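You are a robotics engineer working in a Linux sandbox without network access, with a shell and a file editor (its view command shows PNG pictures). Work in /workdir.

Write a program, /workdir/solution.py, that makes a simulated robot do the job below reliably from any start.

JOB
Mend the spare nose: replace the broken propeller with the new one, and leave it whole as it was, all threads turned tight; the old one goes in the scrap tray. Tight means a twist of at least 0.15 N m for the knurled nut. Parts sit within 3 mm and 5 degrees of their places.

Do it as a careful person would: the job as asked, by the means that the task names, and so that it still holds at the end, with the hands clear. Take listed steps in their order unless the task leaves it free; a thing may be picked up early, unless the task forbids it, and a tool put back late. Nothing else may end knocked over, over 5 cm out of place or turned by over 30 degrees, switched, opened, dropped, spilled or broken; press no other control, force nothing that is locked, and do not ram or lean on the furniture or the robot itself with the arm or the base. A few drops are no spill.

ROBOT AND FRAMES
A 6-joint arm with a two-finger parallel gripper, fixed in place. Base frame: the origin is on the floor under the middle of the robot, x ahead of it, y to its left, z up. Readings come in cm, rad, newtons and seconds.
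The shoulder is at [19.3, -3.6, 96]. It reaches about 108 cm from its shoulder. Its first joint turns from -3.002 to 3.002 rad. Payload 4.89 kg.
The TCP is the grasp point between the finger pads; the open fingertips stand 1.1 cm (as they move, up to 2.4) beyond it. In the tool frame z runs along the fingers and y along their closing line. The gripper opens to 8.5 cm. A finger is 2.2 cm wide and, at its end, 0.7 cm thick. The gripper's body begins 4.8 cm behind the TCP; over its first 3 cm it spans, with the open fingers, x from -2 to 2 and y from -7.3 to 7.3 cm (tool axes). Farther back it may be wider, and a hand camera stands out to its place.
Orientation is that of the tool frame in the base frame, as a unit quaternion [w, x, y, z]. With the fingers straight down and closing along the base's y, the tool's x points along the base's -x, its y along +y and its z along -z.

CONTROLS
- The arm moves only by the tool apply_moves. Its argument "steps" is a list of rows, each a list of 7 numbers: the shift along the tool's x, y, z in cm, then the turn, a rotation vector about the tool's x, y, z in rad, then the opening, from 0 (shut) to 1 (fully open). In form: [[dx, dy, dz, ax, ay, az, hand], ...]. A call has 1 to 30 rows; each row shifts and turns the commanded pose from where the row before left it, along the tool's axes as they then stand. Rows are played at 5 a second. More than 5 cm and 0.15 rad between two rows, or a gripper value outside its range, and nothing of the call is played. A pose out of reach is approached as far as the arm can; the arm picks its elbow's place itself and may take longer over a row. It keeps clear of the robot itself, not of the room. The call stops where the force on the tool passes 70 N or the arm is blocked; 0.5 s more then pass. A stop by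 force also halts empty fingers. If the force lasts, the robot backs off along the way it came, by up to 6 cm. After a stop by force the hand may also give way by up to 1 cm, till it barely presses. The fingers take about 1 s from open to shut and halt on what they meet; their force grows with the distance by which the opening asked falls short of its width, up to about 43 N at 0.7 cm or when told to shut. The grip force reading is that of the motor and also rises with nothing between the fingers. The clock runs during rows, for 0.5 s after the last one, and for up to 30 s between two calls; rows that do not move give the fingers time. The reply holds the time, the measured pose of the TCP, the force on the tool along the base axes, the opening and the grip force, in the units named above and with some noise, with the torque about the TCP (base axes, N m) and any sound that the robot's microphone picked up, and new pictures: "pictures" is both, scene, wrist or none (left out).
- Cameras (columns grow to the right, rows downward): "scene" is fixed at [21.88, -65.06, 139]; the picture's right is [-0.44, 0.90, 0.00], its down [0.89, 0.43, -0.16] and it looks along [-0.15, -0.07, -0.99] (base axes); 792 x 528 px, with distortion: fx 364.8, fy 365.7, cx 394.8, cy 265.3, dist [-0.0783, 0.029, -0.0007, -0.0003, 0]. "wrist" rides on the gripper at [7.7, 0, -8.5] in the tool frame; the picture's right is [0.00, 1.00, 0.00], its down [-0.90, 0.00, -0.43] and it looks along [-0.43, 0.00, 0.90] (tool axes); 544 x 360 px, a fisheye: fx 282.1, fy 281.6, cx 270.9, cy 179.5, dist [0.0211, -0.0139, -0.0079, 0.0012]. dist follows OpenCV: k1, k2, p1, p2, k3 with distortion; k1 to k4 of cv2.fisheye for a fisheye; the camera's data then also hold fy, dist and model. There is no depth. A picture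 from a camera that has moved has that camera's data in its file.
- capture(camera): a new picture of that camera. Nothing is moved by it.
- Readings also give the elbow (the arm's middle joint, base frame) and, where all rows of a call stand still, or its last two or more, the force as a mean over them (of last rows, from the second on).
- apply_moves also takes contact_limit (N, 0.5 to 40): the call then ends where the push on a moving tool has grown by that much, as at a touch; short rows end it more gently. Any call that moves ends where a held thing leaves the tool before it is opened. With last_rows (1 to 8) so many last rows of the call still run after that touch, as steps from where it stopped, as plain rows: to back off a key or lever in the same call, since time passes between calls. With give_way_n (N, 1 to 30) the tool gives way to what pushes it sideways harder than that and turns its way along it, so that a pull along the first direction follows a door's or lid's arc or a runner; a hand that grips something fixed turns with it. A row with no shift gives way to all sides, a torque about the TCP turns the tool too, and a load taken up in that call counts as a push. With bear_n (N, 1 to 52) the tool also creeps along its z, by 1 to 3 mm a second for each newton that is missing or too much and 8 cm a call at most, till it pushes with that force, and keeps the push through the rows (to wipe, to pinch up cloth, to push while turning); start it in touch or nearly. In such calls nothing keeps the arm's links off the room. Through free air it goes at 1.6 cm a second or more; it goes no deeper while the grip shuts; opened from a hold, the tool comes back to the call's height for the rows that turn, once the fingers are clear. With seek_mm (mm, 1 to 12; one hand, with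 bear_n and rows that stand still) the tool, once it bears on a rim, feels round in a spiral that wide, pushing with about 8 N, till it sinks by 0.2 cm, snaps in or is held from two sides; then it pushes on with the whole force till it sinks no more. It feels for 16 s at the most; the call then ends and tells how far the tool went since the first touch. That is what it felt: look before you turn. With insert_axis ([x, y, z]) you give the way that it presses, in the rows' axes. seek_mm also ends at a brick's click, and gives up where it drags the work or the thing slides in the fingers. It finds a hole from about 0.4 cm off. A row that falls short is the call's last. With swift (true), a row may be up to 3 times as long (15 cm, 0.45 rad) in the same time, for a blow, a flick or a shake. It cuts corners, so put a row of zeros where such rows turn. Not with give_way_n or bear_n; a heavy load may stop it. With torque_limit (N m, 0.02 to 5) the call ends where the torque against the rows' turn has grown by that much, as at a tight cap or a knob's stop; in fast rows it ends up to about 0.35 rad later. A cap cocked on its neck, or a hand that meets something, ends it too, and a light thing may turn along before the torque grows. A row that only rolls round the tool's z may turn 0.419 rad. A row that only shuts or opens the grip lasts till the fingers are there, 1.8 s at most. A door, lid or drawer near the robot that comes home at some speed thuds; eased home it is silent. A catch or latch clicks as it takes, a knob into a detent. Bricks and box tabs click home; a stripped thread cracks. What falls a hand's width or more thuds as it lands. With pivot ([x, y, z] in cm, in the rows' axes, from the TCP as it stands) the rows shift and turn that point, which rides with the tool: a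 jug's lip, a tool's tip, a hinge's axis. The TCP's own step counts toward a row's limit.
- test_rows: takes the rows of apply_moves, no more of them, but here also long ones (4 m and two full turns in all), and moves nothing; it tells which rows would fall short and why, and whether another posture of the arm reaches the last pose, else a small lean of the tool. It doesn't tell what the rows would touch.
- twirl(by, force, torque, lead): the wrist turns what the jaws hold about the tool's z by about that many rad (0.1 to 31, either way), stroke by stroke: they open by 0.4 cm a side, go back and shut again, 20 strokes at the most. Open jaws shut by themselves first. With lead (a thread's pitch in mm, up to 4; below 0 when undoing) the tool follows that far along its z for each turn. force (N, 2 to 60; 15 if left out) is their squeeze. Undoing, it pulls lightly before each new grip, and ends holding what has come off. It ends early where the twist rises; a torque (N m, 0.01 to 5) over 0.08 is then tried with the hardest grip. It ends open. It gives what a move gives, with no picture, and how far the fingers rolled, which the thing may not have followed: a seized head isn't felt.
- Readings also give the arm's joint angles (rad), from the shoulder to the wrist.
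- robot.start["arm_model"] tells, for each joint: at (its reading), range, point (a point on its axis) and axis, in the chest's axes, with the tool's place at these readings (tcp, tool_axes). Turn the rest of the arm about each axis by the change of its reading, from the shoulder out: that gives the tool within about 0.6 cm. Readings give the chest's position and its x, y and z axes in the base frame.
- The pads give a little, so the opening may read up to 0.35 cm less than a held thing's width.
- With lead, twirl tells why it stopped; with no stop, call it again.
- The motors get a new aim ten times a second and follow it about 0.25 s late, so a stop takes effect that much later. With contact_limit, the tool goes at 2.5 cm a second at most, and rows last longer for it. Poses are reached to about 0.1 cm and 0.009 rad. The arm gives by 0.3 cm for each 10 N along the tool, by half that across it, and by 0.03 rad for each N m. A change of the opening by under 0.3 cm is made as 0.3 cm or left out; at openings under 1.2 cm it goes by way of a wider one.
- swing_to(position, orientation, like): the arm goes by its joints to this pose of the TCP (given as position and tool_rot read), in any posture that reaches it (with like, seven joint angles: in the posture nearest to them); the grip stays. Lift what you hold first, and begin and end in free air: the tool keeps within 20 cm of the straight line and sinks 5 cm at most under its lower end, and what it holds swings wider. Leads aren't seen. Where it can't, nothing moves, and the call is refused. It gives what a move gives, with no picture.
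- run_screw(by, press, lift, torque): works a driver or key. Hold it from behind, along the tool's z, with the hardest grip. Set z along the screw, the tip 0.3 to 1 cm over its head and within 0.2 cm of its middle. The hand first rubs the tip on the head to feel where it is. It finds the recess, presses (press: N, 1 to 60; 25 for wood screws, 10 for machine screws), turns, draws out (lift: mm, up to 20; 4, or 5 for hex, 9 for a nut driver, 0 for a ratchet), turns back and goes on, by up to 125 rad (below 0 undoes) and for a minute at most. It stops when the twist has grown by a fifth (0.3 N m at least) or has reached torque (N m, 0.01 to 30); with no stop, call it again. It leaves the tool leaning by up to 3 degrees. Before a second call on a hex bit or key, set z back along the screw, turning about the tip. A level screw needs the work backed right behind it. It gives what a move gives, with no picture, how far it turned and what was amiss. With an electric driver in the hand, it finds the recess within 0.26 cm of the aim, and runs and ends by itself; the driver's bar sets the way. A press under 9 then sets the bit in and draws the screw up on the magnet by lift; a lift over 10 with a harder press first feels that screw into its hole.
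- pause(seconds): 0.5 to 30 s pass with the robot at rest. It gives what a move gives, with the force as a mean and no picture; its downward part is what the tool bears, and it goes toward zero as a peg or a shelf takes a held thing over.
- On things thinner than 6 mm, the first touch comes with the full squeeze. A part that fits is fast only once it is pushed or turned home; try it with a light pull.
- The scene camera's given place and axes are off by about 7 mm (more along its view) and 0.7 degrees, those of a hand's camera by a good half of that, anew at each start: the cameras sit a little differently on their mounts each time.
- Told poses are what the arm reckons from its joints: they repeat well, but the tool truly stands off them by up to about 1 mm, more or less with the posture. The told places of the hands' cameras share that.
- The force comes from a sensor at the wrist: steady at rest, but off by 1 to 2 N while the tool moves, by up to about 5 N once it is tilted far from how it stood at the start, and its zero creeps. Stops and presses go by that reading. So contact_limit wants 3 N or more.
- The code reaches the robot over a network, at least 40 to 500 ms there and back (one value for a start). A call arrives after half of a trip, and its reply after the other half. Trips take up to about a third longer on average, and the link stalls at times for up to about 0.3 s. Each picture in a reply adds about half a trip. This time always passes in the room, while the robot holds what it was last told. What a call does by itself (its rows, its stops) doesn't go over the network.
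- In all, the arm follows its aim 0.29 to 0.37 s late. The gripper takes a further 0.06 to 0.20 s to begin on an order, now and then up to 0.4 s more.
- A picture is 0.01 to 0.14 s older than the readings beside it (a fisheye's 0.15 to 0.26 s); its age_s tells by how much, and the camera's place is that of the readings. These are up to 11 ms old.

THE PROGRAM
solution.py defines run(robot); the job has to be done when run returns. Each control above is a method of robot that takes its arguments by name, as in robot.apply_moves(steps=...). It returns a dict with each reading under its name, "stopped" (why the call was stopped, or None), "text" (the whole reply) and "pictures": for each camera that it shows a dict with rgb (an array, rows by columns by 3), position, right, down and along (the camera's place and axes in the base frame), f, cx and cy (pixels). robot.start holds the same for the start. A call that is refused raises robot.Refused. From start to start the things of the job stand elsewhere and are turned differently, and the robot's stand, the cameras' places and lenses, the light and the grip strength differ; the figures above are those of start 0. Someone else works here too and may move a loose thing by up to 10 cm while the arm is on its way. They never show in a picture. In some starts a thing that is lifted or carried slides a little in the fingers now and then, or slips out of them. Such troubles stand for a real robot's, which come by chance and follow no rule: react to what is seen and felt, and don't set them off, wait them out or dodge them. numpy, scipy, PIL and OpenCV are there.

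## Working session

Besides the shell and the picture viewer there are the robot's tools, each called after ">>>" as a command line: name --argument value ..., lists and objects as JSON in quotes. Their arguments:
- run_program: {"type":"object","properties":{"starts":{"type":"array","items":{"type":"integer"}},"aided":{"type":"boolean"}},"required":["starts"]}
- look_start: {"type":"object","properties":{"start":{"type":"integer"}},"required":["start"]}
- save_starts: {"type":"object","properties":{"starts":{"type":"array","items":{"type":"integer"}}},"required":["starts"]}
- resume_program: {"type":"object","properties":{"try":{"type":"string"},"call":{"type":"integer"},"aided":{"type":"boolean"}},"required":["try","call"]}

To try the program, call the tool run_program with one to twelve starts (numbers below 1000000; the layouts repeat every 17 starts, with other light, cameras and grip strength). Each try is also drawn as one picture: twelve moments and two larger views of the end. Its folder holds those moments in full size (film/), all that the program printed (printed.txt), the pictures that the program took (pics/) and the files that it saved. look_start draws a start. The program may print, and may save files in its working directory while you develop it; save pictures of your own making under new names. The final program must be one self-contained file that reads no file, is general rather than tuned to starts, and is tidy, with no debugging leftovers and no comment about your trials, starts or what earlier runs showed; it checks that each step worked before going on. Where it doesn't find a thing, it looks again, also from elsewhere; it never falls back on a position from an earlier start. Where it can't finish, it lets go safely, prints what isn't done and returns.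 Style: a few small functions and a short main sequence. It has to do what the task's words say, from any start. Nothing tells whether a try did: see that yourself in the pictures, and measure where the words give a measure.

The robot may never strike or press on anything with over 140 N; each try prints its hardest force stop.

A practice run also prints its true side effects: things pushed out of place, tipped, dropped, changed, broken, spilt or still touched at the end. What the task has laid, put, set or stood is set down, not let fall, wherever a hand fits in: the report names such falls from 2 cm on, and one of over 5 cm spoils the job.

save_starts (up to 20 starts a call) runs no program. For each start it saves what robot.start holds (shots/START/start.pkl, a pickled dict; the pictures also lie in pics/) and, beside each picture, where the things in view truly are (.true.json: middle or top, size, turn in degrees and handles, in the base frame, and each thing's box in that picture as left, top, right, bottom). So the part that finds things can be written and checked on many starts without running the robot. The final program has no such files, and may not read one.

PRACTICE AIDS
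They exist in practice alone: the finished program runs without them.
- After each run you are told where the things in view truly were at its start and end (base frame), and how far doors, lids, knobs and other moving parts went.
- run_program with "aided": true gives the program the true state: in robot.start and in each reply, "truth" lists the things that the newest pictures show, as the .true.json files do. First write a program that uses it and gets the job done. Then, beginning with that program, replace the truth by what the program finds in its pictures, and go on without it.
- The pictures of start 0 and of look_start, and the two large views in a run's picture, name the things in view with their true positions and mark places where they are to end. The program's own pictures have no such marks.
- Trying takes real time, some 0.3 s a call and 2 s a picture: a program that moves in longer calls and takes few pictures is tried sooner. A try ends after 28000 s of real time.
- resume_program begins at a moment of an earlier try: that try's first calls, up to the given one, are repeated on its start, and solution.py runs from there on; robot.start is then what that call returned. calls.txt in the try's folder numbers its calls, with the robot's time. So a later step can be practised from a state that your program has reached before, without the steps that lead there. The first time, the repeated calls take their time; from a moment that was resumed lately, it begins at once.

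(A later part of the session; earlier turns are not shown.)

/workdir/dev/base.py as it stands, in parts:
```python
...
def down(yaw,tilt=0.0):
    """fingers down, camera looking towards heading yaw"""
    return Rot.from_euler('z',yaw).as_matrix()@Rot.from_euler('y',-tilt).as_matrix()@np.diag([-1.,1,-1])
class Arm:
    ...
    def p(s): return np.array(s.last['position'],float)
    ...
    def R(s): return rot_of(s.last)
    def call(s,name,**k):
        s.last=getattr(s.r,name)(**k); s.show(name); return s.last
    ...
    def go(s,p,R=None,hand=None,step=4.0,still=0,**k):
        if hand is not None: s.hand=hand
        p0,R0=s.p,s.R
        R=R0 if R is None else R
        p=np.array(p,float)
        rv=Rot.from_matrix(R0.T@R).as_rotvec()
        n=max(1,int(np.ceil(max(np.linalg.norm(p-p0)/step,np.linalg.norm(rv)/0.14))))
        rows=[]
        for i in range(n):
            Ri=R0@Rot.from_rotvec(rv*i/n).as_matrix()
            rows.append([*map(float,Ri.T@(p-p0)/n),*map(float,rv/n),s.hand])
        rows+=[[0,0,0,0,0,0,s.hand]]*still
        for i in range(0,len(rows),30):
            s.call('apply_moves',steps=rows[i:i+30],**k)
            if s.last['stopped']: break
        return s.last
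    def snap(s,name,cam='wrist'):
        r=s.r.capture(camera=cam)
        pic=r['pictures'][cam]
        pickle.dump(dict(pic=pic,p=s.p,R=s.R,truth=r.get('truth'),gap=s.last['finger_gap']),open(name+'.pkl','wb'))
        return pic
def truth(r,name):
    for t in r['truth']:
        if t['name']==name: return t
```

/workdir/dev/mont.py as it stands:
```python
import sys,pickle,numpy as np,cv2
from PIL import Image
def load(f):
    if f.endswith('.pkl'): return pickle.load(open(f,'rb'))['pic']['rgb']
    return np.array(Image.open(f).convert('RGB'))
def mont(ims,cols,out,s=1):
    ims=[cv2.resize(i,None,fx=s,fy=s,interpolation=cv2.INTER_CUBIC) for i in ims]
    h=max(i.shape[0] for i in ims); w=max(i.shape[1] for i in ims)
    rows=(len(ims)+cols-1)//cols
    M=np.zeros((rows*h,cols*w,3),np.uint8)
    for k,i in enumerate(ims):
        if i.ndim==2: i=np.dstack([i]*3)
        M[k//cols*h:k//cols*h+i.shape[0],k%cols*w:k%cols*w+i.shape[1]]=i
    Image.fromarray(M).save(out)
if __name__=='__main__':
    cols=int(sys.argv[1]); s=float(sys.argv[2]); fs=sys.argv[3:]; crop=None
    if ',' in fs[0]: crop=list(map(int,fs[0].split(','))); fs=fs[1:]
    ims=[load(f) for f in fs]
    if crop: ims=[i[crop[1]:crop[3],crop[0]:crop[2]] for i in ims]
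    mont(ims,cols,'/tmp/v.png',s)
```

>>> resume_program --try "005_start0" --call 21 --aided true

```text
start 0: the program ran to its end; ended at 63 s after 17 calls; force stops 0; side effects: none; picture: runs/006_start0/film.png
truly, at the start (base frame, cm): new propeller middle [27.5, -64.3, 76.5], turned -45.0 degrees; spinner cone middle [20.4, -78.4, 86.8], turned -135.0 degrees; broken propeller middle [19.5, -79.4, 83.9], turned -135.0 degrees; scrap tray top [1.0, -84.6, 74.4], turned -109.0 degrees
truly, at the end (base frame, cm): new propeller middle [27.5, -64.3, 76.5], turned -45.0 degrees; thick washer middle [20.4, -78.4, 84.7], turned -135.0 degrees; knurled nut middle [20.4, -78.4, 85.6], turned -135.0 degrees; spinner cone middle [6.7, -71.7, 77.1], turned -135.0 degrees; broken propeller middle [19.5, -79.4, 83.9], turned -135.0 degrees; scrap tray top [1.0, -84.6, 74.4], turned -109.0 degrees; scrap tray middle [1.0, -84.6, 75.3], turned -109.0 degrees; propeller leaflet middle [34.4, -102.2, 87.3], turned -154.0 degrees; red tape gun middle [37.2, -55.0, 76.9], turned -43.0 degrees
apply_moves t 40.5 p [6.65, -71.86, 94.03] F [0.1, -0.2, -0.6] T [0.04, 0.02, -0.01] gap 3.99 42.5 stop None
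apply_moves t 42.4 p [6.72, -71.67, 79.45] F [0.2, -0.2, 0.4] T [0.02, 0.04, 0.0] gap 3.99 42.3 stop None
apply_moves t 45.8 p [6.64, -71.72, 77.55] F [0.3, -0.2, 0.9] T [0.01, 0.02, -0.01] gap 3.99 42.2 stop stopped in row 13: the force on the tool changed by as much as was asked; the commanded pose now lies on the row's line, as far along as the tool got
clock: 45.8
position: [6.64, -71.72, 77.55]
tool_rot: [-0.001, 0.382, 0.924, 0.0]
wrist_force: [0.3, -0.2, 0.9]
torque: [0.01, 0.02, -0.01]
finger_gap: 3.99
gripper_force: 42.2
joint angles: [-1.749, 0.78, 0.0, 1.466, 2.244, 1.573, -0.965]
elbow: [1.41, -29.51, 126.2]
joints allow a turn about the tool's z of: [4.014, -2.094]
chest position: [0.01, 0.01, 95.98]
chest axes: [[1.0, 0.0, 0.0], [0.0, 1.0, 0.0], [0.0, 0.0, 1.0]]
stopped in row 13: the force on the tool changed by as much as was asked; the commanded pose now lies on the row's line, as far along as the tool got
pause t 47.0 p [6.65, -71.72, 77.55] F [0.4, 0.0, 0.8] T [0.0, 0.05, -0.01] gap 3.99 43.2 stop None
apply_moves t 49.3 p [6.65, -71.72, 77.54] F [0.2, 0.1, 0.5] T [0.01, 0.03, 0.0] gap 5.56 0.1 stop None
apply_moves t 51.8 p [6.71, -71.75, 93.97] F [0.3, 0.4, 0.1] T [-0.04, 0.05, -0.01] gap 5.56 0.1 stop None
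apply_moves t 54.0 p [20.5, -78.46, 94.04] F [0.1, 0.0, 0.2] T [0.0, 0.03, -0.01] gap 8.53 0.0 stop None
apply_moves t 57.1 p [14.84, -72.79, 85.97] F [-0.3, -0.2, 2.7] T [0.24, 0.16, 0.04] gap 8.53 0.1 stop None
apply_moves t 59.1 p [18.28, -76.29, 87.99] F [-0.9, 0.2, 2.2] T [0.18, 0.1, 0.06] gap 8.53 0.0 stop None
apply_moves t 62.2 p [20.41, -78.41, 90.97] F [0.2, 0.1, 0.3] T [-0.01, 0.04, -0.02] gap 3.8 0.0 stop None
```

```bash
cd /workdir; python3 dev/mont.py 4 2.6 190,90,350,330 runs/006_start0/n{0,1,2,3}.pkl; python3 -c "
import pickle
for i in range(4): print([t for t in pickle.load(open(f'runs/006_start0/n{i}.pkl','rb'))['truth'] if t['name'] in ('knurled nut','thick washer','spinner cone')])"; cat runs/006_start0/calls.txt | tail -3
```

```text
[{'name': 'knurled nut', 'centre': [20.4, -78.4, 85.6], 'size': [2.5, 2.4, 1.0], 'yaw': -135.0, 'tilt': 0, 'foot_top_z': [85.1, 86.1]}, {'name': 'spinner cone', 'centre': [6.7, -71.7, 77.1], 'size': [4.0, 4.0, 4.6], 'yaw': -135.0, 'tilt': 0, 'foot_top_z': [74.8, 79.3]}]
[{'name': 'thick washer', 'centre': [20.4, -78.4, 84.7], 'size': [2.2, 2.1, 0.7], 'yaw': -135.0, 'tilt': 0, 'foot_top_z': [84.4, 85.1]}, {'name': 'knurled nut', 'centre': [20.4, -78.4, 85.6], 'size': [2.5, 2.4, 1.0], 'yaw': -135.0, 'tilt': 0, 'foot_top_z': [85.1, 86.1]}, {'name': 'spinner cone', 'centre': [6.7, -71.7, 77.1], 'size': [4.0, 4.0, 4.6], 'yaw': -135.0, 'tilt': 0, 'foot_top_z': [74.8, 79.3]}]
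[{'name': 'thick washer', 'centre': [20.4, -78.4, 84.7], 'size': [2.2, 2.1, 0.7], 'yaw': -135.0, 'tilt': 0, 'foot_top_z': [84.4, 85.1]}, {'name': 'knurled nut', 'centre': [20.4, -78.4, 85.6], 'size': [2.5, 2.4, 1.0], 'yaw': -135.0, 'tilt': 0, 'foot_top_z': [85.1, 86.1]}, {'name': 'spinner cone', 'centre': [6.7, -71.7, 77.1], 'size': [4.0, 4.0, 4.6], 'yaw': -135.0, 'tilt': 0, 'foot_top_z': [74.8, 79.3]}]
[{'name': 'thick washer', 'centre': [20.4, -78.4, 84.7], 'size': [2.2, 2.1, 0.7], 'yaw': -135.0, 'tilt': 0, 'foot_top_z': [84.4, 85.1]}, {'name': 'knurled nut', 'centre': [20.4, -78.4, 85.6], 'size': [2.5, 2.4, 1.0], 'yaw': -135.0, 'tilt': 0, 'foot_top_z': [85.1, 86.1]}, {'name': 'spinner cone', 'centre': [6.7, -71.7, 77.1], 'size': [4.0, 4.0, 4.6], 'yaw': -135.0, 'tilt': 0, 'foot_top_z': [74.8, 79.3]}]
36 59.3 s capture
37 62.2 s apply_moves
38 62.5 s capture
```

View /tmp/v.png

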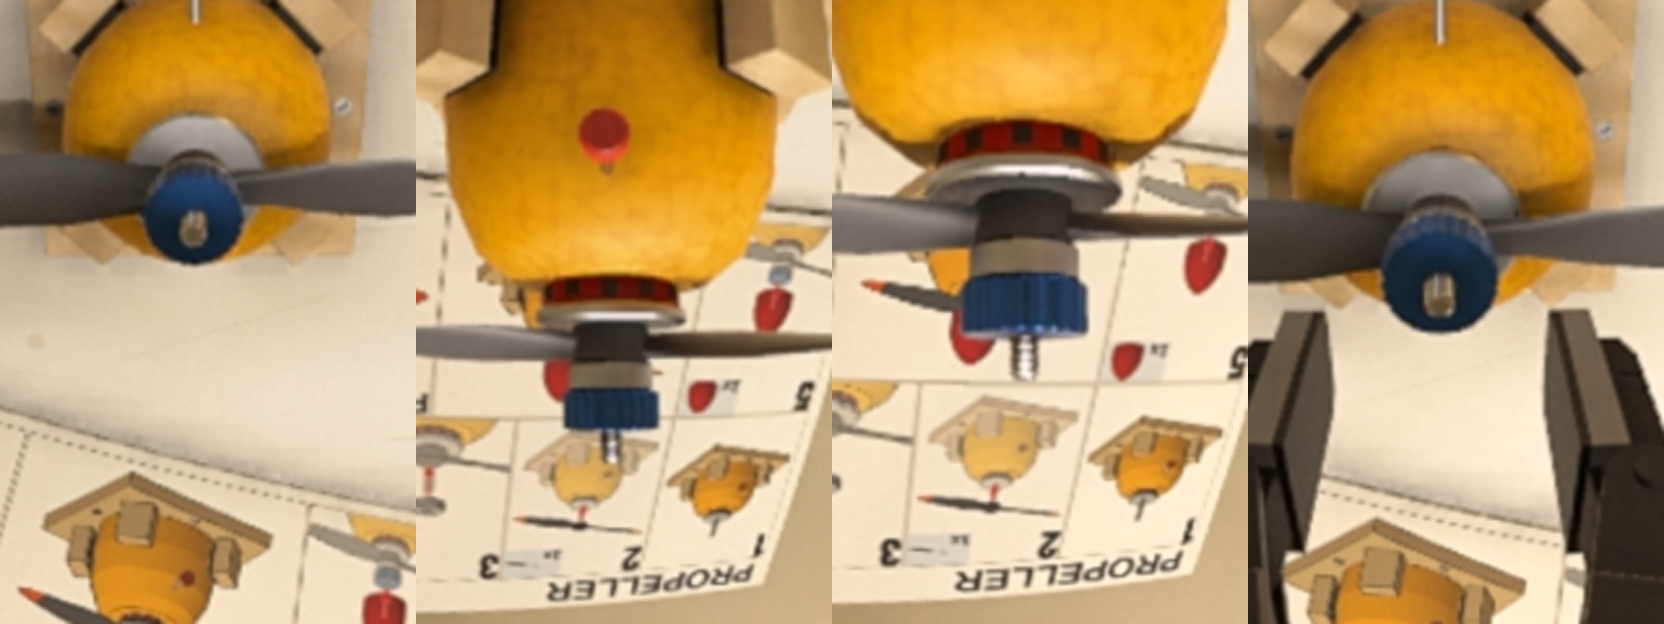

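```bash
cd /workdir; cat > dev/e6.py <<'EOF'
def run(robot):
    a=Arm(robot); a.hand=0.45
    N=np.array([20.435,-78.418,0]); yaw=np.radians(-45)
    u=np.array([np.cos(yaw),np.sin(yaw),0]); v=np.array([-u[1],u[0],0]); Z=np.array([0,0,1.])
    a.go(N+91*Z,down(yaw),still=2,hand=0)
    a.go(N+88*Z,down(yaw),step=0.15,contact_limit=4); a.call('pause',seconds=0.5)
    a.go(N+91*Z,down(yaw),still=1)
    a.go(N+91*Z,down(yaw-1.4),still=1,hand=0.42)
    a.go(N+87.4*Z,down(yaw-1.4),step=0.5,contact_limit=5)
    a.go(a.p,hand=0.1,still=3); a.snap('g0')
    for d in [0.02]*4+[0.05]*4+[0.3]*9:
        a.call('apply_moves',steps=[[0,0,0,0,0,-d,a.hand]]+[[0,0,0,0,0,0,a.hand]]*2)
        if abs(a.last['torque'][2])>0.6: return
    a.snap('g1')
    for i in range(4):
        a.call('twirl',by=-12.56,force=20,lead=-1.0); print([l for l in a.last['text'].split('\n') if l.split(':')[0] not in('elbow','joint angles','chest position','chest axes','clock','position','torque','wrist_force','finger_gap','gripper_force')])
        r=robot.capture(camera='wrist'); print(truth(r,'knurled nut'))
        if a.last['finger_gap']<2.6: break
EOF
cat dev/base.py dev/e6.py > solution.py
```

```text
(no output)
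```

>>> resume_program --try "006_start0" --call 37 --aided true

```text
start 0: the program ran to its end; ended at 285 s after 32 calls; force stops 0; side effects: prop nut is still touched; picture: runs/007_start0/film.png
truly, at the start (base frame, cm): new propeller middle [27.5, -64.3, 76.5], turned -45.0 degrees; spinner cone middle [20.4, -78.4, 86.8], turned -135.0 degrees; broken propeller middle [19.5, -79.4, 83.9], turned -135.0 degrees; scrap tray top [1.0, -84.6, 74.4], turned -109.0 degrees
truly, at the end (base frame, cm): new propeller middle [27.5, -64.3, 76.5], turned -45.0 degrees; thick washer middle [20.4, -78.4, 84.7], turned -135.0 degrees; knurled nut middle [20.4, -78.4, 86.7], turned -116.0 degrees; spinner cone middle [6.7, -71.7, 77.1], turned -135.0 degrees; broken propeller middle [19.5, -79.4, 83.9], turned -135.0 degrees; scrap tray top [1.0, -84.6, 74.4], turned -109.0 degrees; scrap tray middle [1.0, -84.6, 75.3], turned -109.0 degrees; propeller leaflet middle [34.4, -102.2, 87.3], turned -154.0 degrees; red tape gun middle [37.2, -55.0, 76.9], turned -43.0 degrees
] F [0.1, -0.3, 1.0] T [0.04, 0.01, -0.27] gap 2.48 43.4 stop None
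apply_moves t 87.8 p [20.41, -78.43, 87.42] F [0.2, 0.3, 0.4] T [-0.04, 0.03, -0.23] gap 2.48 42.4 stop None
apply_moves t 89.4 p [20.41, -78.43, 87.43] F [0.2, 0.4, 3.0] T [-0.03, 0.03, -0.21] gap 2.48 42.9 stop None
apply_moves t 90.9 p [20.41, -78.43, 87.43] F [0.4, 0.4, 3.2] T [-0.01, 0.04, -0.16] gap 2.48 42.5 stop None
apply_moves t 92.4 p [20.42, -78.43, 87.43] F [0.2, 0.1, 3.1] T [0.01, 0.05, -0.03] gap 2.48 43.0 stop None
apply_moves t 93.9 p [20.42, -78.43, 87.44] F [0.1, 0.3, 3.0] T [-0.01, 0.04, -0.04] gap 2.48 42.7 stop None
apply_moves t 95.4 p [20.43, -78.43, 87.44] F [0.2, 0.3, 3.0] T [0.0, 0.05, -0.02] gap 2.48 42.8 stop None
apply_moves t 96.9 p [20.43, -78.43, 87.44] F [0.2, 0.0, 2.9] T [0.02, 0.03, -0.04] gap 2.48 42.6 stop None
apply_moves t 98.5 p [20.43, -78.43, 87.45] F [0.1, 0.4, 3.0] T [-0.01, 0.04, -0.02] gap 2.48 43.0 stop None
apply_moves t 100.0 p [20.43, -78.42, 87.45] F [-0.2, 0.2, 3.2] T [0.03, 0.0, -0.03] gap 2.48 43.1 stop None
apply_moves t 101.5 p [20.43, -78.42, 87.46] F [0.0, 0.1, 3.7] T [0.02, 0.04, -0.03] gap 2.48 42.8 stop None
apply_moves t 103.0 p [20.43, -78.41, 87.46] F [0.0, 0.1, 3.4] T [0.01, 0.03, -0.04] gap 2.48 43.5 stop None
apply_moves t 104.5 p [20.45, -78.43, 87.48] F [-0.4, 0.3, 3.1] T [-0.03, -0.04, -0.03] gap 2.48 42.4 stop None
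twirl t 169.5 p [20.48, -78.4, 87.76] F [0.4, 0.1, 0.3] T [0.0, 0.08, -0.03] gap 3.76 0.0 stop None
['tool_rot: [-0.003, -0.382, 0.924, -0.002]', 'mean force: [0.35, 0.0, 0.14]', 'fingers rolled: -12.566', 'strokes: 5']
{'name': 'knurled nut', 'centre': [20.4, -78.4, 85.9], 'size': [2.5, 2.4, 1.0], 'yaw': 36.0, 'tilt': 0, 'foot_top_z': [85.4, 86.4]}
twirl t 235.2 p [20.41, -78.41, 88.08] F [0.3, 0.2, 0.7] T [-0.02, 0.06, -0.02] gap 3.67 0.0 stop None
['tool_rot: [0.004, -0.378, 0.926, -0.011]', 'mean force: [0.33, 0.0, 0.61]', 'fingers rolled: -12.566', 'strokes: 5']
{'name': 'knurled nut', 'centre': [20.4, -78.4, 86.1], 'size': [2.5, 2.4, 1.0], 'yaw': 43.0, 'tilt': 0, 'foot_top_z': [85.6, 86.6]}
twirl t 284.5 p [20.41, -78.41, 88.69] F [0.1, 0.2, 0.0] T [-0.02, 0.02, -0.01] gap 2.35 43.1 stop it has come off its thread and is still held
['tool_rot: [0.003, -0.532, 0.847, -0.007]', 'fingers rolled: -9.774', 'strokes: 4', 'stopped: it has come off its thread and is still held']
{'name': 'knurled nut', 'centre': [20.4, -78.4, 86.7], 'size': [2.5, 2.4, 1.0], 'yaw': -116.0, 'tilt': 1, 'foot_top_z': [86.2, 87.2]}
```

```bash
cd /workdir; head -16 runs/007_start0/printed.txt | cut -c1-150
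```

```text
apply_moves t 63.8 p [20.42, -78.48, 91.01] F [-0.2, 0.2, 0.3] T [-0.03, -0.01, -0.02] gap 0.0 32.1 stop None
apply_moves t 67.5 p [20.41, -78.46, 89.42] F [0.2, -0.3, 1.1] T [0.0, 0.02, 0.01] gap 0.0 31.8 stop stopped in row 15: the force on the tool changed 
pause t 68.7 p [20.41, -78.46, 89.42] F [0.4, -0.2, 0.6] T [0.02, 0.06, 0.0] gap 0.0 31.7 stop None
apply_moves t 70.0 p [20.48, -78.45, 91.01] F [-0.1, 0.3, 0.1] T [-0.03, -0.01, -0.02] gap 0.0 32.7 stop None
apply_moves t 73.3 p [20.46, -78.45, 90.99] F [-0.2, 0.0, -0.5] T [0.01, -0.04, -0.03] gap 3.59 0.0 stop None
apply_moves t 76.0 p [20.43, -78.45, 87.41] F [0.0, 0.0, 0.5] T [-0.01, 0.02, -0.01] gap 3.59 0.0 stop None
apply_moves t 78.3 p [20.41, -78.43, 87.42] F [-0.7, 0.8, 1.0] T [-0.01, 0.06, -0.04] gap 2.48 42.7 stop None
apply_moves t 80.2 p [20.41, -78.43, 87.42] F [0.0, 0.3, 0.7] T [-0.03, 0.01, -0.29] gap 2.48 42.6 stop None
apply_moves t 81.7 p [20.41, -78.43, 87.42] F [0.0, 0.1, 0.7] T [0.0, -0.01, -0.29] gap 2.48 43.0 stop None
apply_moves t 83.2 p [20.41, -78.43, 87.42] F [0.1, 0.3, 0.5] T [-0.03, 0.0, -0.3] gap 2.48 43.0 stop None
apply_moves t 84.7 p [20.41, -78.43, 87.42] F [0.3, 0.1, 0.4] T [-0.03, 0.02, -0.28] gap 2.48 42.6 stop None
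apply_moves t 86.3 p [20.41, -78.43, 87.42] F [0.1, -0.3, 1.0] T [0.04, 0.01, -0.27] gap 2.48 43.4 stop None
apply_moves t 87.8 p [20.41, -78.43, 87.42] F [0.2, 0.3, 0.4] T [-0.04, 0.03, -0.23] gap 2.48 42.4 stop None
apply_moves t 89.4 p [20.41, -78.43, 87.43] F [0.2, 0.4, 3.0] T [-0.03, 0.03, -0.21] gap 2.48 42.9 stop None
apply_moves t 90.9 p [20.41, -78.43, 87.43] F [0.4, 0.4, 3.2] T [-0.01, 0.04, -0.16] gap 2.48 42.5 stop None
apply_moves t 92.4 p [20.42, -78.43, 87.43] F [0.2, 0.1, 3.1] T [0.01, 0.05, -0.03] gap 2.48 43.0 stop None
```

```bash
cd /workdir; cat >> dev/base.py <<'EOF'
def brief(r):
    return [l for l in r['text'].split('\n') if l.split(':')[0] not in('elbow','joint angles','chest position','chest axes','clock','position','torque','wrist_force','finger_gap','gripper_force','tool_rot',"joints allow a turn about the tool's z of")]
N=np.array([20.435,-78.418,0]); yaw=np.radians(-45)
u=np.array([np.cos(yaw),np.sin(yaw),0]); v=np.array([-u[1],u[0],0]); Z=np.array([0,0,1.])
def fine(a,p,R,**k):
    a.go(p,R,still=1,**k)
    a.go(p,R,still=1)
EOF
cat > dev/e7.py <<'EOF'
def run(robot):
    a=Arm(robot); a.hand=0.0
    R0=down(yaw); R1=down(yaw-np.pi/2)
    a.go(N+93*Z,a.R,step=0.5,still=1); a.snap('h0')
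    a.go(N+93*Z,R1,still=1); a.snap('h1')
    def park(C,z,name):
        a.go(C+93*Z,R1,still=1)
        a.go(C+(z+1.2)*Z,R1,still=1)
        a.go(C+(z-1)*Z,R1,step=0.15,contact_limit=4); a.snap(name+'0')
        a.go(a.p,hand=0.45,still=2); a.snap(name+'1')
        a.go(C+82*Z,R1,still=1); a.snap(name+'2')
        a.go(C+93*Z,R1,still=1)
    park(N-14.4*u+3.2*v,77.2,'nut')
    fine(a,N+90*Z,R1); a.snap('w0')
    fine(a,N+86.85*Z,R1)
    a.go(a.p,hand=0.0,still=2); a.snap('w1')
    a.go(N+90*Z,R1,step=0.3,still=1); a.snap('w2')
    a.go(N+93*Z,R1,still=1)
    park(N-9*u+8*v,76.4,'wash')
    fine(a,N+90*Z,R1); a.snap('p0')
    fine(a,N+85.95*Z,R1)
    a.go(a.p,hand=0.0,still=2); a.snap('p1')
    a.go(N+90.5*Z,R1,step=0.3,still=1); a.snap('p2')
    T=np.array([1.0,-84.6,0]); RT=down(np.radians(-19))
    a.go(N+93*Z,R1,still=1)
    a.go(T+93*Z,RT,still=1); a.snap('t0')
    a.go(T+79*Z,RT,still=1)
    a.go(T+75*Z,RT,step=0.15,contact_limit=4); a.snap('t1')
    a.go(a.p,hand=0.36,still=2)
    a.go(T+93*Z,RT,still=1); a.snap('t2')
    P=N-5*u+15*v
    a.go(P+93*Z,R0,still=1,hand=0.45)
    fine(a,P+83*Z,R0); a.snap('q0')
    fine(a,P+78.6*Z,R0)
    a.go(a.p,hand=0.0,still=2); a.snap('q1')
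    a.go(P+82*Z,R0,step=0.3,still=1); a.snap('q2')
    a.go(P+93*Z,R0,still=1); a.snap('q3')
    a.go(N+93*Z,R1,still=1)
    fine(a,N+90.5*Z,R1); a.snap('q4')
EOF
cat dev/base.py dev/e7.py > solution.py; tail -3 runs/007_start0/calls.txt
```

```text
67 235.4 s capture
68 284.5 s twirl
69 284.7 s capture
```

>>> resume_program --try "007_start0" --call 68 --aided true

```text
start 0: the program ran to its end; ended at 434 s after 76 calls; force stops 0; side effects: prop new is still touched; picture: runs/008_start0/film.png
truly, at the start (base frame, cm): new propeller middle [27.5, -64.3, 76.5], turned -45.0 degrees; spinner cone middle [20.4, -78.4, 86.8], turned -135.0 degrees; broken propeller middle [19.5, -79.4, 83.9], turned -135.0 degrees; scrap tray top [1.0, -84.6, 74.4], turned -109.0 degrees
truly, at the end (base frame, cm): new propeller middle [20.4, -78.4, 88.4], turned -131.0 degrees; thick washer middle [20.4, -78.4, 84.7], turned -135.0 degrees; knurled nut middle [26.2, -72.7, 74.5], turned -168.0 degrees; spinner cone middle [6.7, -71.7, 77.1], turned -135.0 degrees; broken propeller middle [19.5, -79.4, 83.9], turned -135.0 degrees; scrap tray middle [1.0, -84.6, 75.3], turned -109.0 degrees; propeller leaflet middle [34.4, -102.2, 87.3], turned -154.0 degrees; red tape gun middle [37.6, -54.7, 76.9], turned -39.0 degrees
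truly, parts that move: brown carton right top flap turns from 90 (shut) to 0 (open) degrees: -0 at the start, -0 to -0 on the way, -0 at the end; brown carton right wall turns from 90 (shut) to 0 (open) degrees: 2 at the start, 2 to 2 on the way, 2 at the end; brown carton back top flap turns from 90 (shut) to 0 (open) degrees: 0 at the start, 0 to 0 on the way, 0 at the end; brown carton right bottom flap turns from 90 (shut) to 0 (open) degrees: -0 at the start, -0 to -0 on the way, -0 at the end; brown carton back wall turns from 90 (shut) to 0 (open) degrees: 178 at the start, 178 to 178 on the way, 178 at the end; brown carton back bottom flap turns from 90 (shut) to 0 (open) degrees: 0 at the start, 0 to 0 on the way, 0 at the end; brown carton front top flap turns from 90 (shut) to 0 (open) degrees: 0 at the start, 0 to 0 on the way, 0 at the end; brown carton left top flap turns from 90 (shut) to 0 (open) degrees: 0 at the start, 0 to 0 on the way, 0 at the end
F [-1.1, 0.4, 2.1] T [-0.06, -0.08, 0.02] gap 3.93 0.1 stop None
apply_moves t 387.2 p [38.12, -61.2, 81.76] F [-1.4, 0.5, -1.4] T [-0.04, -0.02, -0.02] gap 0.0 33.7 stop None
apply_moves t 388.9 p [38.16, -61.3, 81.84] F [-1.4, 0.9, -1.4] T [-0.07, -0.02, 0.01] gap 0.0 33.9 stop None
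apply_moves t 390.2 p [37.99, -61.29, 82.04] F [-1.0, 0.7, -1.7] T [-0.05, 0.05, -0.01] gap 0.0 33.5 stop None
apply_moves t 391.5 p [38.03, -60.95, 82.18] F [-0.7, 0.2, -1.7] T [0.01, 0.08, -0.04] gap 0.0 34.0 stop None
apply_moves t 392.9 p [38.04, -60.95, 82.24] F [-1.2, 0.2, -1.6] T [0.0, 0.03, -0.05] gap 0.0 34.1 stop None
apply_moves t 397.7 p [0.9, -84.57, 92.95] F [0.1, 0.6, 0.3] T [-0.07, 0.02, -0.02] gap 0.0 33.6 stop None
apply_moves t 400.0 p [1.01, -84.62, 78.97] F [0.1, 0.4, 0.7] T [-0.05, 0.04, -0.02] gap 0.0 33.5 stop None
apply_moves t 404.3 p [1.01, -84.65, 76.83] F [0.2, 0.9, 1.0] T [-0.13, 0.04, -0.01] gap 0.0 33.1 stop stopped in row 18: the force on the tool changed by as much as was asked; the commanded pose now lies on the row's line, as far along as the tool got
apply_moves t 406.8 p [1.01, -84.65, 76.83] F [0.2, 0.4, 0.6] T [-0.05, 0.04, -0.01] gap 3.09 0.2 stop None
apply_moves t 408.9 p [1.06, -84.57, 92.97] F [0.5, 0.3, 0.3] T [-0.03, 0.09, -0.02] gap 3.09 0.0 stop None
apply_moves t 412.3 p [27.59, -64.41, 92.98] F [-0.2, -0.2, 0.5] T [0.01, -0.01, -0.02] gap 3.8 0.0 stop None
apply_moves t 414.0 p [27.51, -64.26, 83.0] F [0.1, 0.1, 0.8] T [-0.02, 0.03, -0.02] gap 3.8 0.0 stop None
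apply_moves t 415.4 p [27.53, -64.27, 83.01] F [0.0, 0.3, 0.6] T [-0.03, 0.04, -0.02] gap 3.8 0.0 stop None
apply_moves t 417.2 p [27.51, -64.27, 78.56] F [0.3, 0.2, 0.9] T [-0.02, 0.06, -0.03] gap 3.8 0.0 stop None
apply_moves t 418.6 p [27.43, -64.31, 78.58] F [0.0, 0.6, 0.6] T [-0.08, 0.02, -0.02] gap 3.8 0.0 stop None
apply_moves t 420.7 p [27.52, -64.27, 78.57] F [0.0, 0.6, 0.7] T [-0.09, 0.02, -0.03] gap 1.91 43.1 stop None
apply_moves t 424.7 p [27.44, -64.27, 82.07] F [0.2, 0.3, 0.3] T [-0.04, 0.04, -0.02] gap 1.91 43.5 stop None
apply_moves t 426.8 p [27.53, -64.28, 92.98] F [0.0, 0.8, -0.1] T [-0.1, 0.01, -0.03] gap 1.91 42.4 stop None
apply_moves t 430.7 p [20.54, -78.43, 93.01] F [0.0, 1.2, 0.5] T [-0.16, 0.02, -0.02] gap 1.91 42.9 stop None
apply_moves t 432.0 p [20.4, -78.42, 90.55] F [0.3, 0.4, 0.5] T [-0.05, 0.05, -0.01] gap 1.91 43.2 stop None
apply_moves t 433.3 p [20.41, -78.43, 90.51] F [0.2, 0.5, 0.5] T [-0.06, 0.02, -0.02] gap 1.91 42.9 stop None
```

```bash
cd /workdir; head -30 runs/008_start0/printed.txt | cut -c1-260
```

```text
apply_moves t 287.4 p [20.44, -78.38, 93.01] F [0.2, 0.5, 0.1] T [-0.05, 0.03, -0.03] gap 2.35 43.1 stop None
apply_moves t 289.5 p [20.67, -78.39, 93.01] F [0.2, 0.3, 0.3] T [-0.02, 0.05, -0.01] gap 2.35 42.3 stop None
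apply_moves t 290.9 p [20.77, -78.34, 93.0] F [0.0, 0.1, 0.3] T [0.0, 0.01, -0.03] gap 2.35 42.7 stop None
apply_moves t 292.0 p [20.77, -78.34, 93.01] F [0.2, 0.1, 0.2] T [0.0, 0.04, -0.04] gap 2.35 42.7 stop None
apply_moves t 298.9 p [22.54, -76.83, 91.35] F [-0.4, 0.3, 0.2] T [-0.02, -0.06, -0.01] gap 2.35 43.2 stop None
apply_moves t 305.8 p [24.7, -75.18, 89.75] F [-0.4, 0.4, 0.1] T [-0.04, -0.04, 0.0] gap 2.35 42.7 stop None
apply_moves t 312.8 p [27.31, -73.52, 87.97] F [-0.8, 0.3, -0.4] T [-0.01, -0.1, -0.03] gap 2.35 42.4 stop None
apply_moves t 319.7 p [30.11, -72.14, 86.15] F [-0.4, 0.6, -0.1] T [-0.07, -0.04, -0.01] gap 2.35 42.6 stop None
apply_moves t 326.6 p [33.06, -71.1, 84.16] F [-0.9, 0.8, -0.2] T [-0.08, -0.11, -0.01] gap 2.35 43.0 stop None
apply_moves t 328.9 p [33.05, -71.1, 84.16] F [-0.9, 0.7, -0.4] T [-0.08, -0.09, -0.01] gap 3.89 0.0 stop None
apply_moves t 330.3 p [33.06, -71.1, 84.16] F [-0.6, 0.8, -0.5] T [-0.11, -0.05, 0.01] gap 3.89 0.1 stop None
apply_moves t 331.8 p [33.03, -71.1, 84.25] F [-0.5, 0.4, -0.1] T [-0.06, -0.05, -0.02] gap 3.89 0.2 stop None
apply_moves t 332.9 p [33.15, -71.05, 84.24] F [-0.4, 0.7, -0.2] T [-0.09, -0.04, 0.0] gap 3.89 0.1 stop None
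apply_moves t 334.0 p [33.16, -71.04, 84.24] F [-0.6, 0.6, -0.3] T [-0.06, -0.07, -0.01] gap 3.89 0.0 stop None
apply_moves t 335.4 p [33.15, -71.05, 84.23] F [-0.5, 0.4, -0.3] T [-0.05, -0.05, -0.02] gap 3.89 0.0 stop None
apply_moves t 336.6 p [33.16, -71.05, 84.24] F [-0.5, 0.6, -0.2] T [-0.08, -0.07, -0.01] gap 3.89 0.1 stop None
apply_moves t 338.8 p [33.16, -71.04, 84.23] F [-0.3, 0.6, -0.6] T [-0.06, 0.0, -0.01] gap 0.0 34.7 stop None
apply_moves t 340.2 p [33.24, -71.08, 84.32] F [-0.8, 0.2, -0.8] T [-0.01, -0.05, -0.03] gap 0.0 34.2 stop None
apply_moves t 345.9 p [34.76, -69.08, 85.09] F [-0.8, 0.3, -0.6] T [-0.03, -0.07, -0.03] gap 0.0 34.9 stop None
apply_moves t 347.4 p [34.76, -69.07, 85.15] F [-0.7, 0.0, -0.6] T [0.01, -0.04, -0.04] gap 0.0 34.3 stop None
apply_moves t 348.5 p [34.75, -69.07, 85.15] F [-0.9, -0.1, -0.8] T [0.02, -0.06, -0.05] gap 0.0 34.5 stop None
apply_moves t 349.6 p [34.85, -69.05, 85.16] F [-0.8, 0.2, -0.6] T [-0.01, -0.06, -0.04] gap 0.0 34.7 stop None
apply_moves t 356.6 p [35.31, -67.58, 84.05] F [-0.5, 0.3, -0.3] T [-0.02, -0.04, -0.02] gap 0.0 34.9 stop None
apply_moves t 363.5 p [36.07, -65.31, 83.11] F [-1.0, 0.3, -1.1] T [-0.03, -0.04, -0.04] gap 0.0 34.3 stop None
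apply_moves t 370.4 p [37.17, -62.65, 82.12] F [-1.0, 0.5, -1.6] T [-0.04, 0.03, 0.01] gap 0.0 34.6 stop None
apply_moves t 374.9 p [38.04, -61.01, 81.58] F [-1.2, 0.7, -0.8] T [-0.01, -0.04, -0.04] gap 0.0 34.6 stop stopped in row 19: the force on the tool changed by as much as was asked; the commanded pose now lies on the row's line, as far along as the tool got
apply_moves t 377.3 p [38.14, -61.04, 81.78] F [-1.0, 2.8, 4.0] T [0.02, -0.08, -0.02] gap 3.93 0.1 stop None
apply_moves t 378.8 p [38.14, -61.04, 81.78] F [-0.8, 2.8, 4.1] T [0.01, -0.08, -0.01] gap 3.93 0.0 stop None
apply_moves t 380.2 p [38.14, -61.04, 81.77] F [-1.0, 2.8, 3.9] T [0.01, -0.09, -0.01] gap 3.93 0.0 stop None
apply_moves t 381.4 p [38.16, -61.07, 81.82] F [-2.1, 0.2, 1.7] T [-0.06, -0.05, 0.0] gap 3.89 0.0 stop None
```

```bash
cd /workdir; python3 - <<'EOF'
s=open('dev/base.py').read()
old=s[s.index("        rv=Rot.from_matrix(R0.T@R)"):s.index("        rows+=[[0,0,0,0,0,0,s.hand]]*still")]
new='''        rv=Rot.from_matrix(R0.T@R).as_rotvec()
        q=s.last['joint angles']
        dq1=np.arctan2(p[1],p[0])-np.arctan2(p0[1],p0[0])
        if abs(q[6]+dq1+rv[2])>3.0 and np.linalg.norm(rv)>1: rv=rv*(1-2*np.pi/np.linalg.norm(rv))
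        n=max(1,int(np.ceil(max(np.linalg.norm(p-p0)/step,np.linalg.norm(rv)/0.14))))
        rows=[]
        for i in range(n):
            Ri=R0@Rot.from_rotvec(rv*i/n).as_matrix()
            rows.append([*map(float,Ri.T@(p-p0)/n),*map(float,rv/n),s.hand])
'''
s=s.replace(old,new).replace("            if s.last['stopped']: break\n","            if s.last['stopped']: break\n        if not s.last['stopped'] and (np.linalg.norm(s.p-p)>1 or Rot.from_matrix(s.R.T@R).magnitude()>0.1): raise RuntimeError('not reached')\n")
open('dev/base.py','w').write(s)
EOF
cat dev/base.py dev/e7.py > solution.py
```

```text
(no output)
```

>>> resume_program --try "007_start0" --call 68 --aided true

```text
start 0: the program ran to its end; ended at 388 s after 66 calls; force stops 0; side effects: prop new is still touched; picture: runs/009_start0/film.png
truly, at the start (base frame, cm): new propeller middle [27.5, -64.3, 76.5], turned -45.0 degrees; spinner cone middle [20.4, -78.4, 86.8], turned -135.0 degrees; broken propeller middle [19.5, -79.4, 83.9], turned -135.0 degrees; scrap tray top [1.0, -84.6, 74.4], turned -109.0 degrees
truly, at the end (base frame, cm): new propeller middle [20.4, -78.4, 88.5], turned -135.0 degrees; thick washer middle [19.8, -66.4, 74.3], turned -135.0 degrees; knurled nut middle [12.5, -65.9, 75.3], turned 45.0 degrees; spinner cone middle [6.7, -71.7, 77.1], turned -135.0 degrees; broken propeller middle [2.3, -85.0, 74.9], turned -19.0 degrees; scrap tray middle [1.0, -84.6, 75.3], turned -109.0 degrees; propeller leaflet middle [34.4, -102.2, 87.3], turned -154.0 degrees; red tape gun middle [37.2, -55.0, 76.9], turned -43.0 degrees
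truly, parts that move: brown carton right bottom flap turns from 90 (shut) to 0 (open) degrees: -0 at the start, -0 to -0 on the way, -0 at the end; brown carton right wall turns from 90 (shut) to 0 (open) degrees: 2 at the start, 2 to 2 on the way, 2 at the end; brown carton right top flap turns from 90 (shut) to 0 (open) degrees: -0 at the start, -0 to -0 on the way, -0 at the end; brown carton back wall turns from 90 (shut) to 0 (open) degrees: 178 at the start, 178 to 178 on the way, 178 at the end; brown carton back bottom flap turns from 90 (shut) to 0 (open) degrees: 0 at the start, 0 to 0 on the way, 0 at the end; brown carton back top flap turns from 90 (shut) to 0 (open) degrees: 0 at the start, 0 to 0 on the way, 0 at the end
8.48, 90.05] F [-0.2, 0.7, 0.3] T [-0.1, 0.0, -0.04] gap 3.8 0.0 stop None
apply_moves t 338.9 p [20.38, -78.43, 85.91] F [0.5, 0.8, 0.5] T [-0.1, 0.09, -0.01] gap 3.8 0.0 stop None
apply_moves t 340.2 p [20.49, -78.38, 85.9] F [0.3, 0.5, 0.7] T [-0.07, 0.05, -0.02] gap 3.8 0.0 stop None
apply_moves t 342.3 p [20.49, -78.39, 85.9] F [0.3, 0.4, 0.4] T [-0.04, 0.06, -0.01] gap 1.89 42.8 stop None
apply_moves t 347.0 p [20.52, -78.4, 90.54] F [-0.1, 0.3, -0.1] T [-0.04, -0.01, -0.03] gap 1.89 43.0 stop None
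apply_moves t 348.6 p [20.43, -78.41, 93.07] F [0.2, 0.5, 0.0] T [-0.05, 0.03, -0.02] gap 1.89 42.6 stop None
apply_moves t 352.8 p [0.98, -84.6, 93.0] F [0.3, 0.6, 0.0] T [-0.07, 0.08, -0.02] gap 1.89 43.3 stop None
apply_moves t 355.1 p [0.92, -84.58, 78.98] F [0.2, 0.3, 1.1] T [-0.03, 0.03, -0.02] gap 1.89 42.9 stop None
apply_moves t 359.1 p [0.91, -84.58, 76.91] F [0.1, 0.2, 1.2] T [-0.06, 0.03, -0.01] gap 1.89 42.2 stop stopped in row 16: the force on the tool changed by as much as was asked; the commanded pose now lies on the row's line, as far along as the tool got
apply_moves t 361.4 p [0.91, -84.58, 76.91] F [0.2, 0.5, 0.5] T [-0.05, 0.04, -0.01] gap 3.13 0.0 stop None
apply_moves t 363.5 p [0.93, -84.57, 93.01] F [0.2, 0.5, 0.4] T [-0.05, 0.04, -0.03] gap 3.13 0.1 stop None
apply_moves t 366.9 p [27.43, -64.28, 93.03] F [0.2, 0.5, 0.5] T [-0.06, 0.03, 0.0] gap 3.8 0.0 stop None
apply_moves t 368.6 p [27.6, -64.17, 83.0] F [0.4, 0.7, 0.8] T [-0.08, 0.08, 0.0] gap 3.8 0.0 stop None
apply_moves t 369.9 p [27.46, -64.31, 83.0] F [0.4, 0.2, -0.1] T [-0.02, 0.07, -0.01] gap 3.8 0.1 stop None
apply_moves t 371.8 p [27.53, -64.29, 78.62] F [-0.1, 0.6, 0.5] T [-0.07, 0.0, -0.02] gap 3.8 0.1 stop None
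apply_moves t 373.1 p [27.53, -64.29, 78.63] F [0.1, 0.8, 0.6] T [-0.09, 0.04, -0.02] gap 3.8 0.1 stop None
apply_moves t 375.2 p [27.53, -64.29, 78.57] F [0.1, 0.7, 1.0] T [-0.08, 0.03, 0.0] gap 1.89 42.6 stop None
apply_moves t 379.0 p [27.51, -64.23, 82.04] F [-0.1, 0.4, -0.1] T [-0.06, -0.01, -0.01] gap 1.89 42.8 stop None
apply_moves t 381.1 p [27.53, -64.29, 93.04] F [0.2, 0.7, 0.4] T [-0.08, 0.04, -0.03] gap 1.89 42.7 stop None
apply_moves t 384.9 p [20.43, -78.41, 92.99] F [0.6, 0.5, 0.6] T [-0.06, 0.1, -0.02] gap 1.89 42.7 stop None
apply_moves t 386.2 p [20.41, -78.42, 90.52] F [0.0, 0.4, 0.6] T [-0.06, 0.03, -0.01] gap 1.89 42.3 stop None
apply_moves t 387.5 p [20.41, -78.41, 90.52] F [-0.1, 0.4, 0.5] T [-0.05, 0.0, -0.01] gap 1.89 43.0 stop None
```

```bash
cd /workdir; grep -v 'gap 3.8.* stop None' runs/009_start0/printed.txt | head -32 | cut -c13-130; python3 dev/mont.py 5 2 190,150,350,330 runs/009_start0/{h1,nut0,nut1,nut2,w0,w1,w2,wash0,wash2,p0,p1,p2,t1,q0,q1,q2,q3,q4}.pkl
```

```text
t 287.4 p [20.44, -78.39, 93.02] F [0.0, 0.6, 0.0] T [-0.06, 0.0, -0.03] gap 2.35 43.1 stop None
t 293.9 p [20.45, -78.36, 93.05] F [0.3, 0.6, 0.4] T [-0.07, 0.06, -0.03] gap 2.35 42.7 stop None
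t 296.2 p [12.57, -65.88, 92.96] F [0.1, 0.3, 0.3] T [-0.03, 0.03, -0.02] gap 2.35 42.7 stop None
t 298.1 p [12.52, -66.11, 78.41] F [0.0, 0.7, 0.3] T [-0.09, 0.02, -0.01] gap 2.35 42.7 stop None
t 300.9 p [12.51, -65.94, 77.28] F [0.5, 0.5, 1.0] T [-0.08, 0.06, -0.01] gap 2.35 42.7 stop stopped in row 10: the fo
t 315.7 p [20.4, -78.39, 86.85] F [0.3, 0.5, 0.7] T [-0.05, 0.03, 0.0] gap 2.08 43.3 stop None
t 319.4 p [20.42, -78.47, 90.03] F [0.3, 0.7, -0.1] T [-0.09, 0.06, -0.01] gap 2.08 42.8 stop None
t 321.0 p [20.36, -78.34, 92.97] F [0.0, 0.1, 0.3] T [0.01, 0.01, -0.02] gap 2.08 42.6 stop None
t 322.8 p [19.87, -66.45, 93.01] F [-0.1, -0.1, 0.4] T [0.02, -0.01, -0.02] gap 2.08 42.6 stop None
t 324.7 p [19.78, -66.37, 77.62] F [-0.2, 0.3, 0.9] T [-0.03, -0.01, -0.01] gap 2.08 42.7 stop None
t 327.5 p [19.77, -66.36, 76.45] F [-0.4, 0.5, 1.1] T [-0.04, -0.03, 0.0] gap 2.08 42.9 stop stopped in row 10: the fo
t 342.3 p [20.49, -78.39, 85.9] F [0.3, 0.4, 0.4] T [-0.04, 0.06, -0.01] gap 1.89 42.8 stop None
t 347.0 p [20.52, -78.4, 90.54] F [-0.1, 0.3, -0.1] T [-0.04, -0.01, -0.03] gap 1.89 43.0 stop None
t 348.6 p [20.43, -78.41, 93.07] F [0.2, 0.5, 0.0] T [-0.05, 0.03, -0.02] gap 1.89 42.6 stop None
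t 352.8 p [0.98, -84.6, 93.0] F [0.3, 0.6, 0.0] T [-0.07, 0.08, -0.02] gap 1.89 43.3 stop None
t 355.1 p [0.92, -84.58, 78.98] F [0.2, 0.3, 1.1] T [-0.03, 0.03, -0.02] gap 1.89 42.9 stop None
t 359.1 p [0.91, -84.58, 76.91] F [0.1, 0.2, 1.2] T [-0.06, 0.03, -0.01] gap 1.89 42.2 stop stopped in row 16: the for
t 361.4 p [0.91, -84.58, 76.91] F [0.2, 0.5, 0.5] T [-0.05, 0.04, -0.01] gap 3.13 0.0 stop None
t 363.5 p [0.93, -84.57, 93.01] F [0.2, 0.5, 0.4] T [-0.05, 0.04, -0.03] gap 3.13 0.1 stop None
t 375.2 p [27.53, -64.29, 78.57] F [0.1, 0.7, 1.0] T [-0.08, 0.03, 0.0] gap 1.89 42.6 stop None
t 379.0 p [27.51, -64.23, 82.04] F [-0.1, 0.4, -0.1] T [-0.06, -0.01, -0.01] gap 1.89 42.8 stop None
t 381.1 p [27.53, -64.29, 93.04] F [0.2, 0.7, 0.4] T [-0.08, 0.04, -0.03] gap 1.89 42.7 stop None
t 384.9 p [20.43, -78.41, 92.99] F [0.6, 0.5, 0.6] T [-0.06, 0.1, -0.02] gap 1.89 42.7 stop None
t 386.2 p [20.41, -78.42, 90.52] F [0.0, 0.4, 0.6] T [-0.06, 0.03, -0.01] gap 1.89 42.3 stop None
t 387.5 p [20.41, -78.41, 90.52] F [-0.1, 0.4, 0.5] T [-0.05, 0.0, -0.01] gap 1.89 43.0 stop None
```

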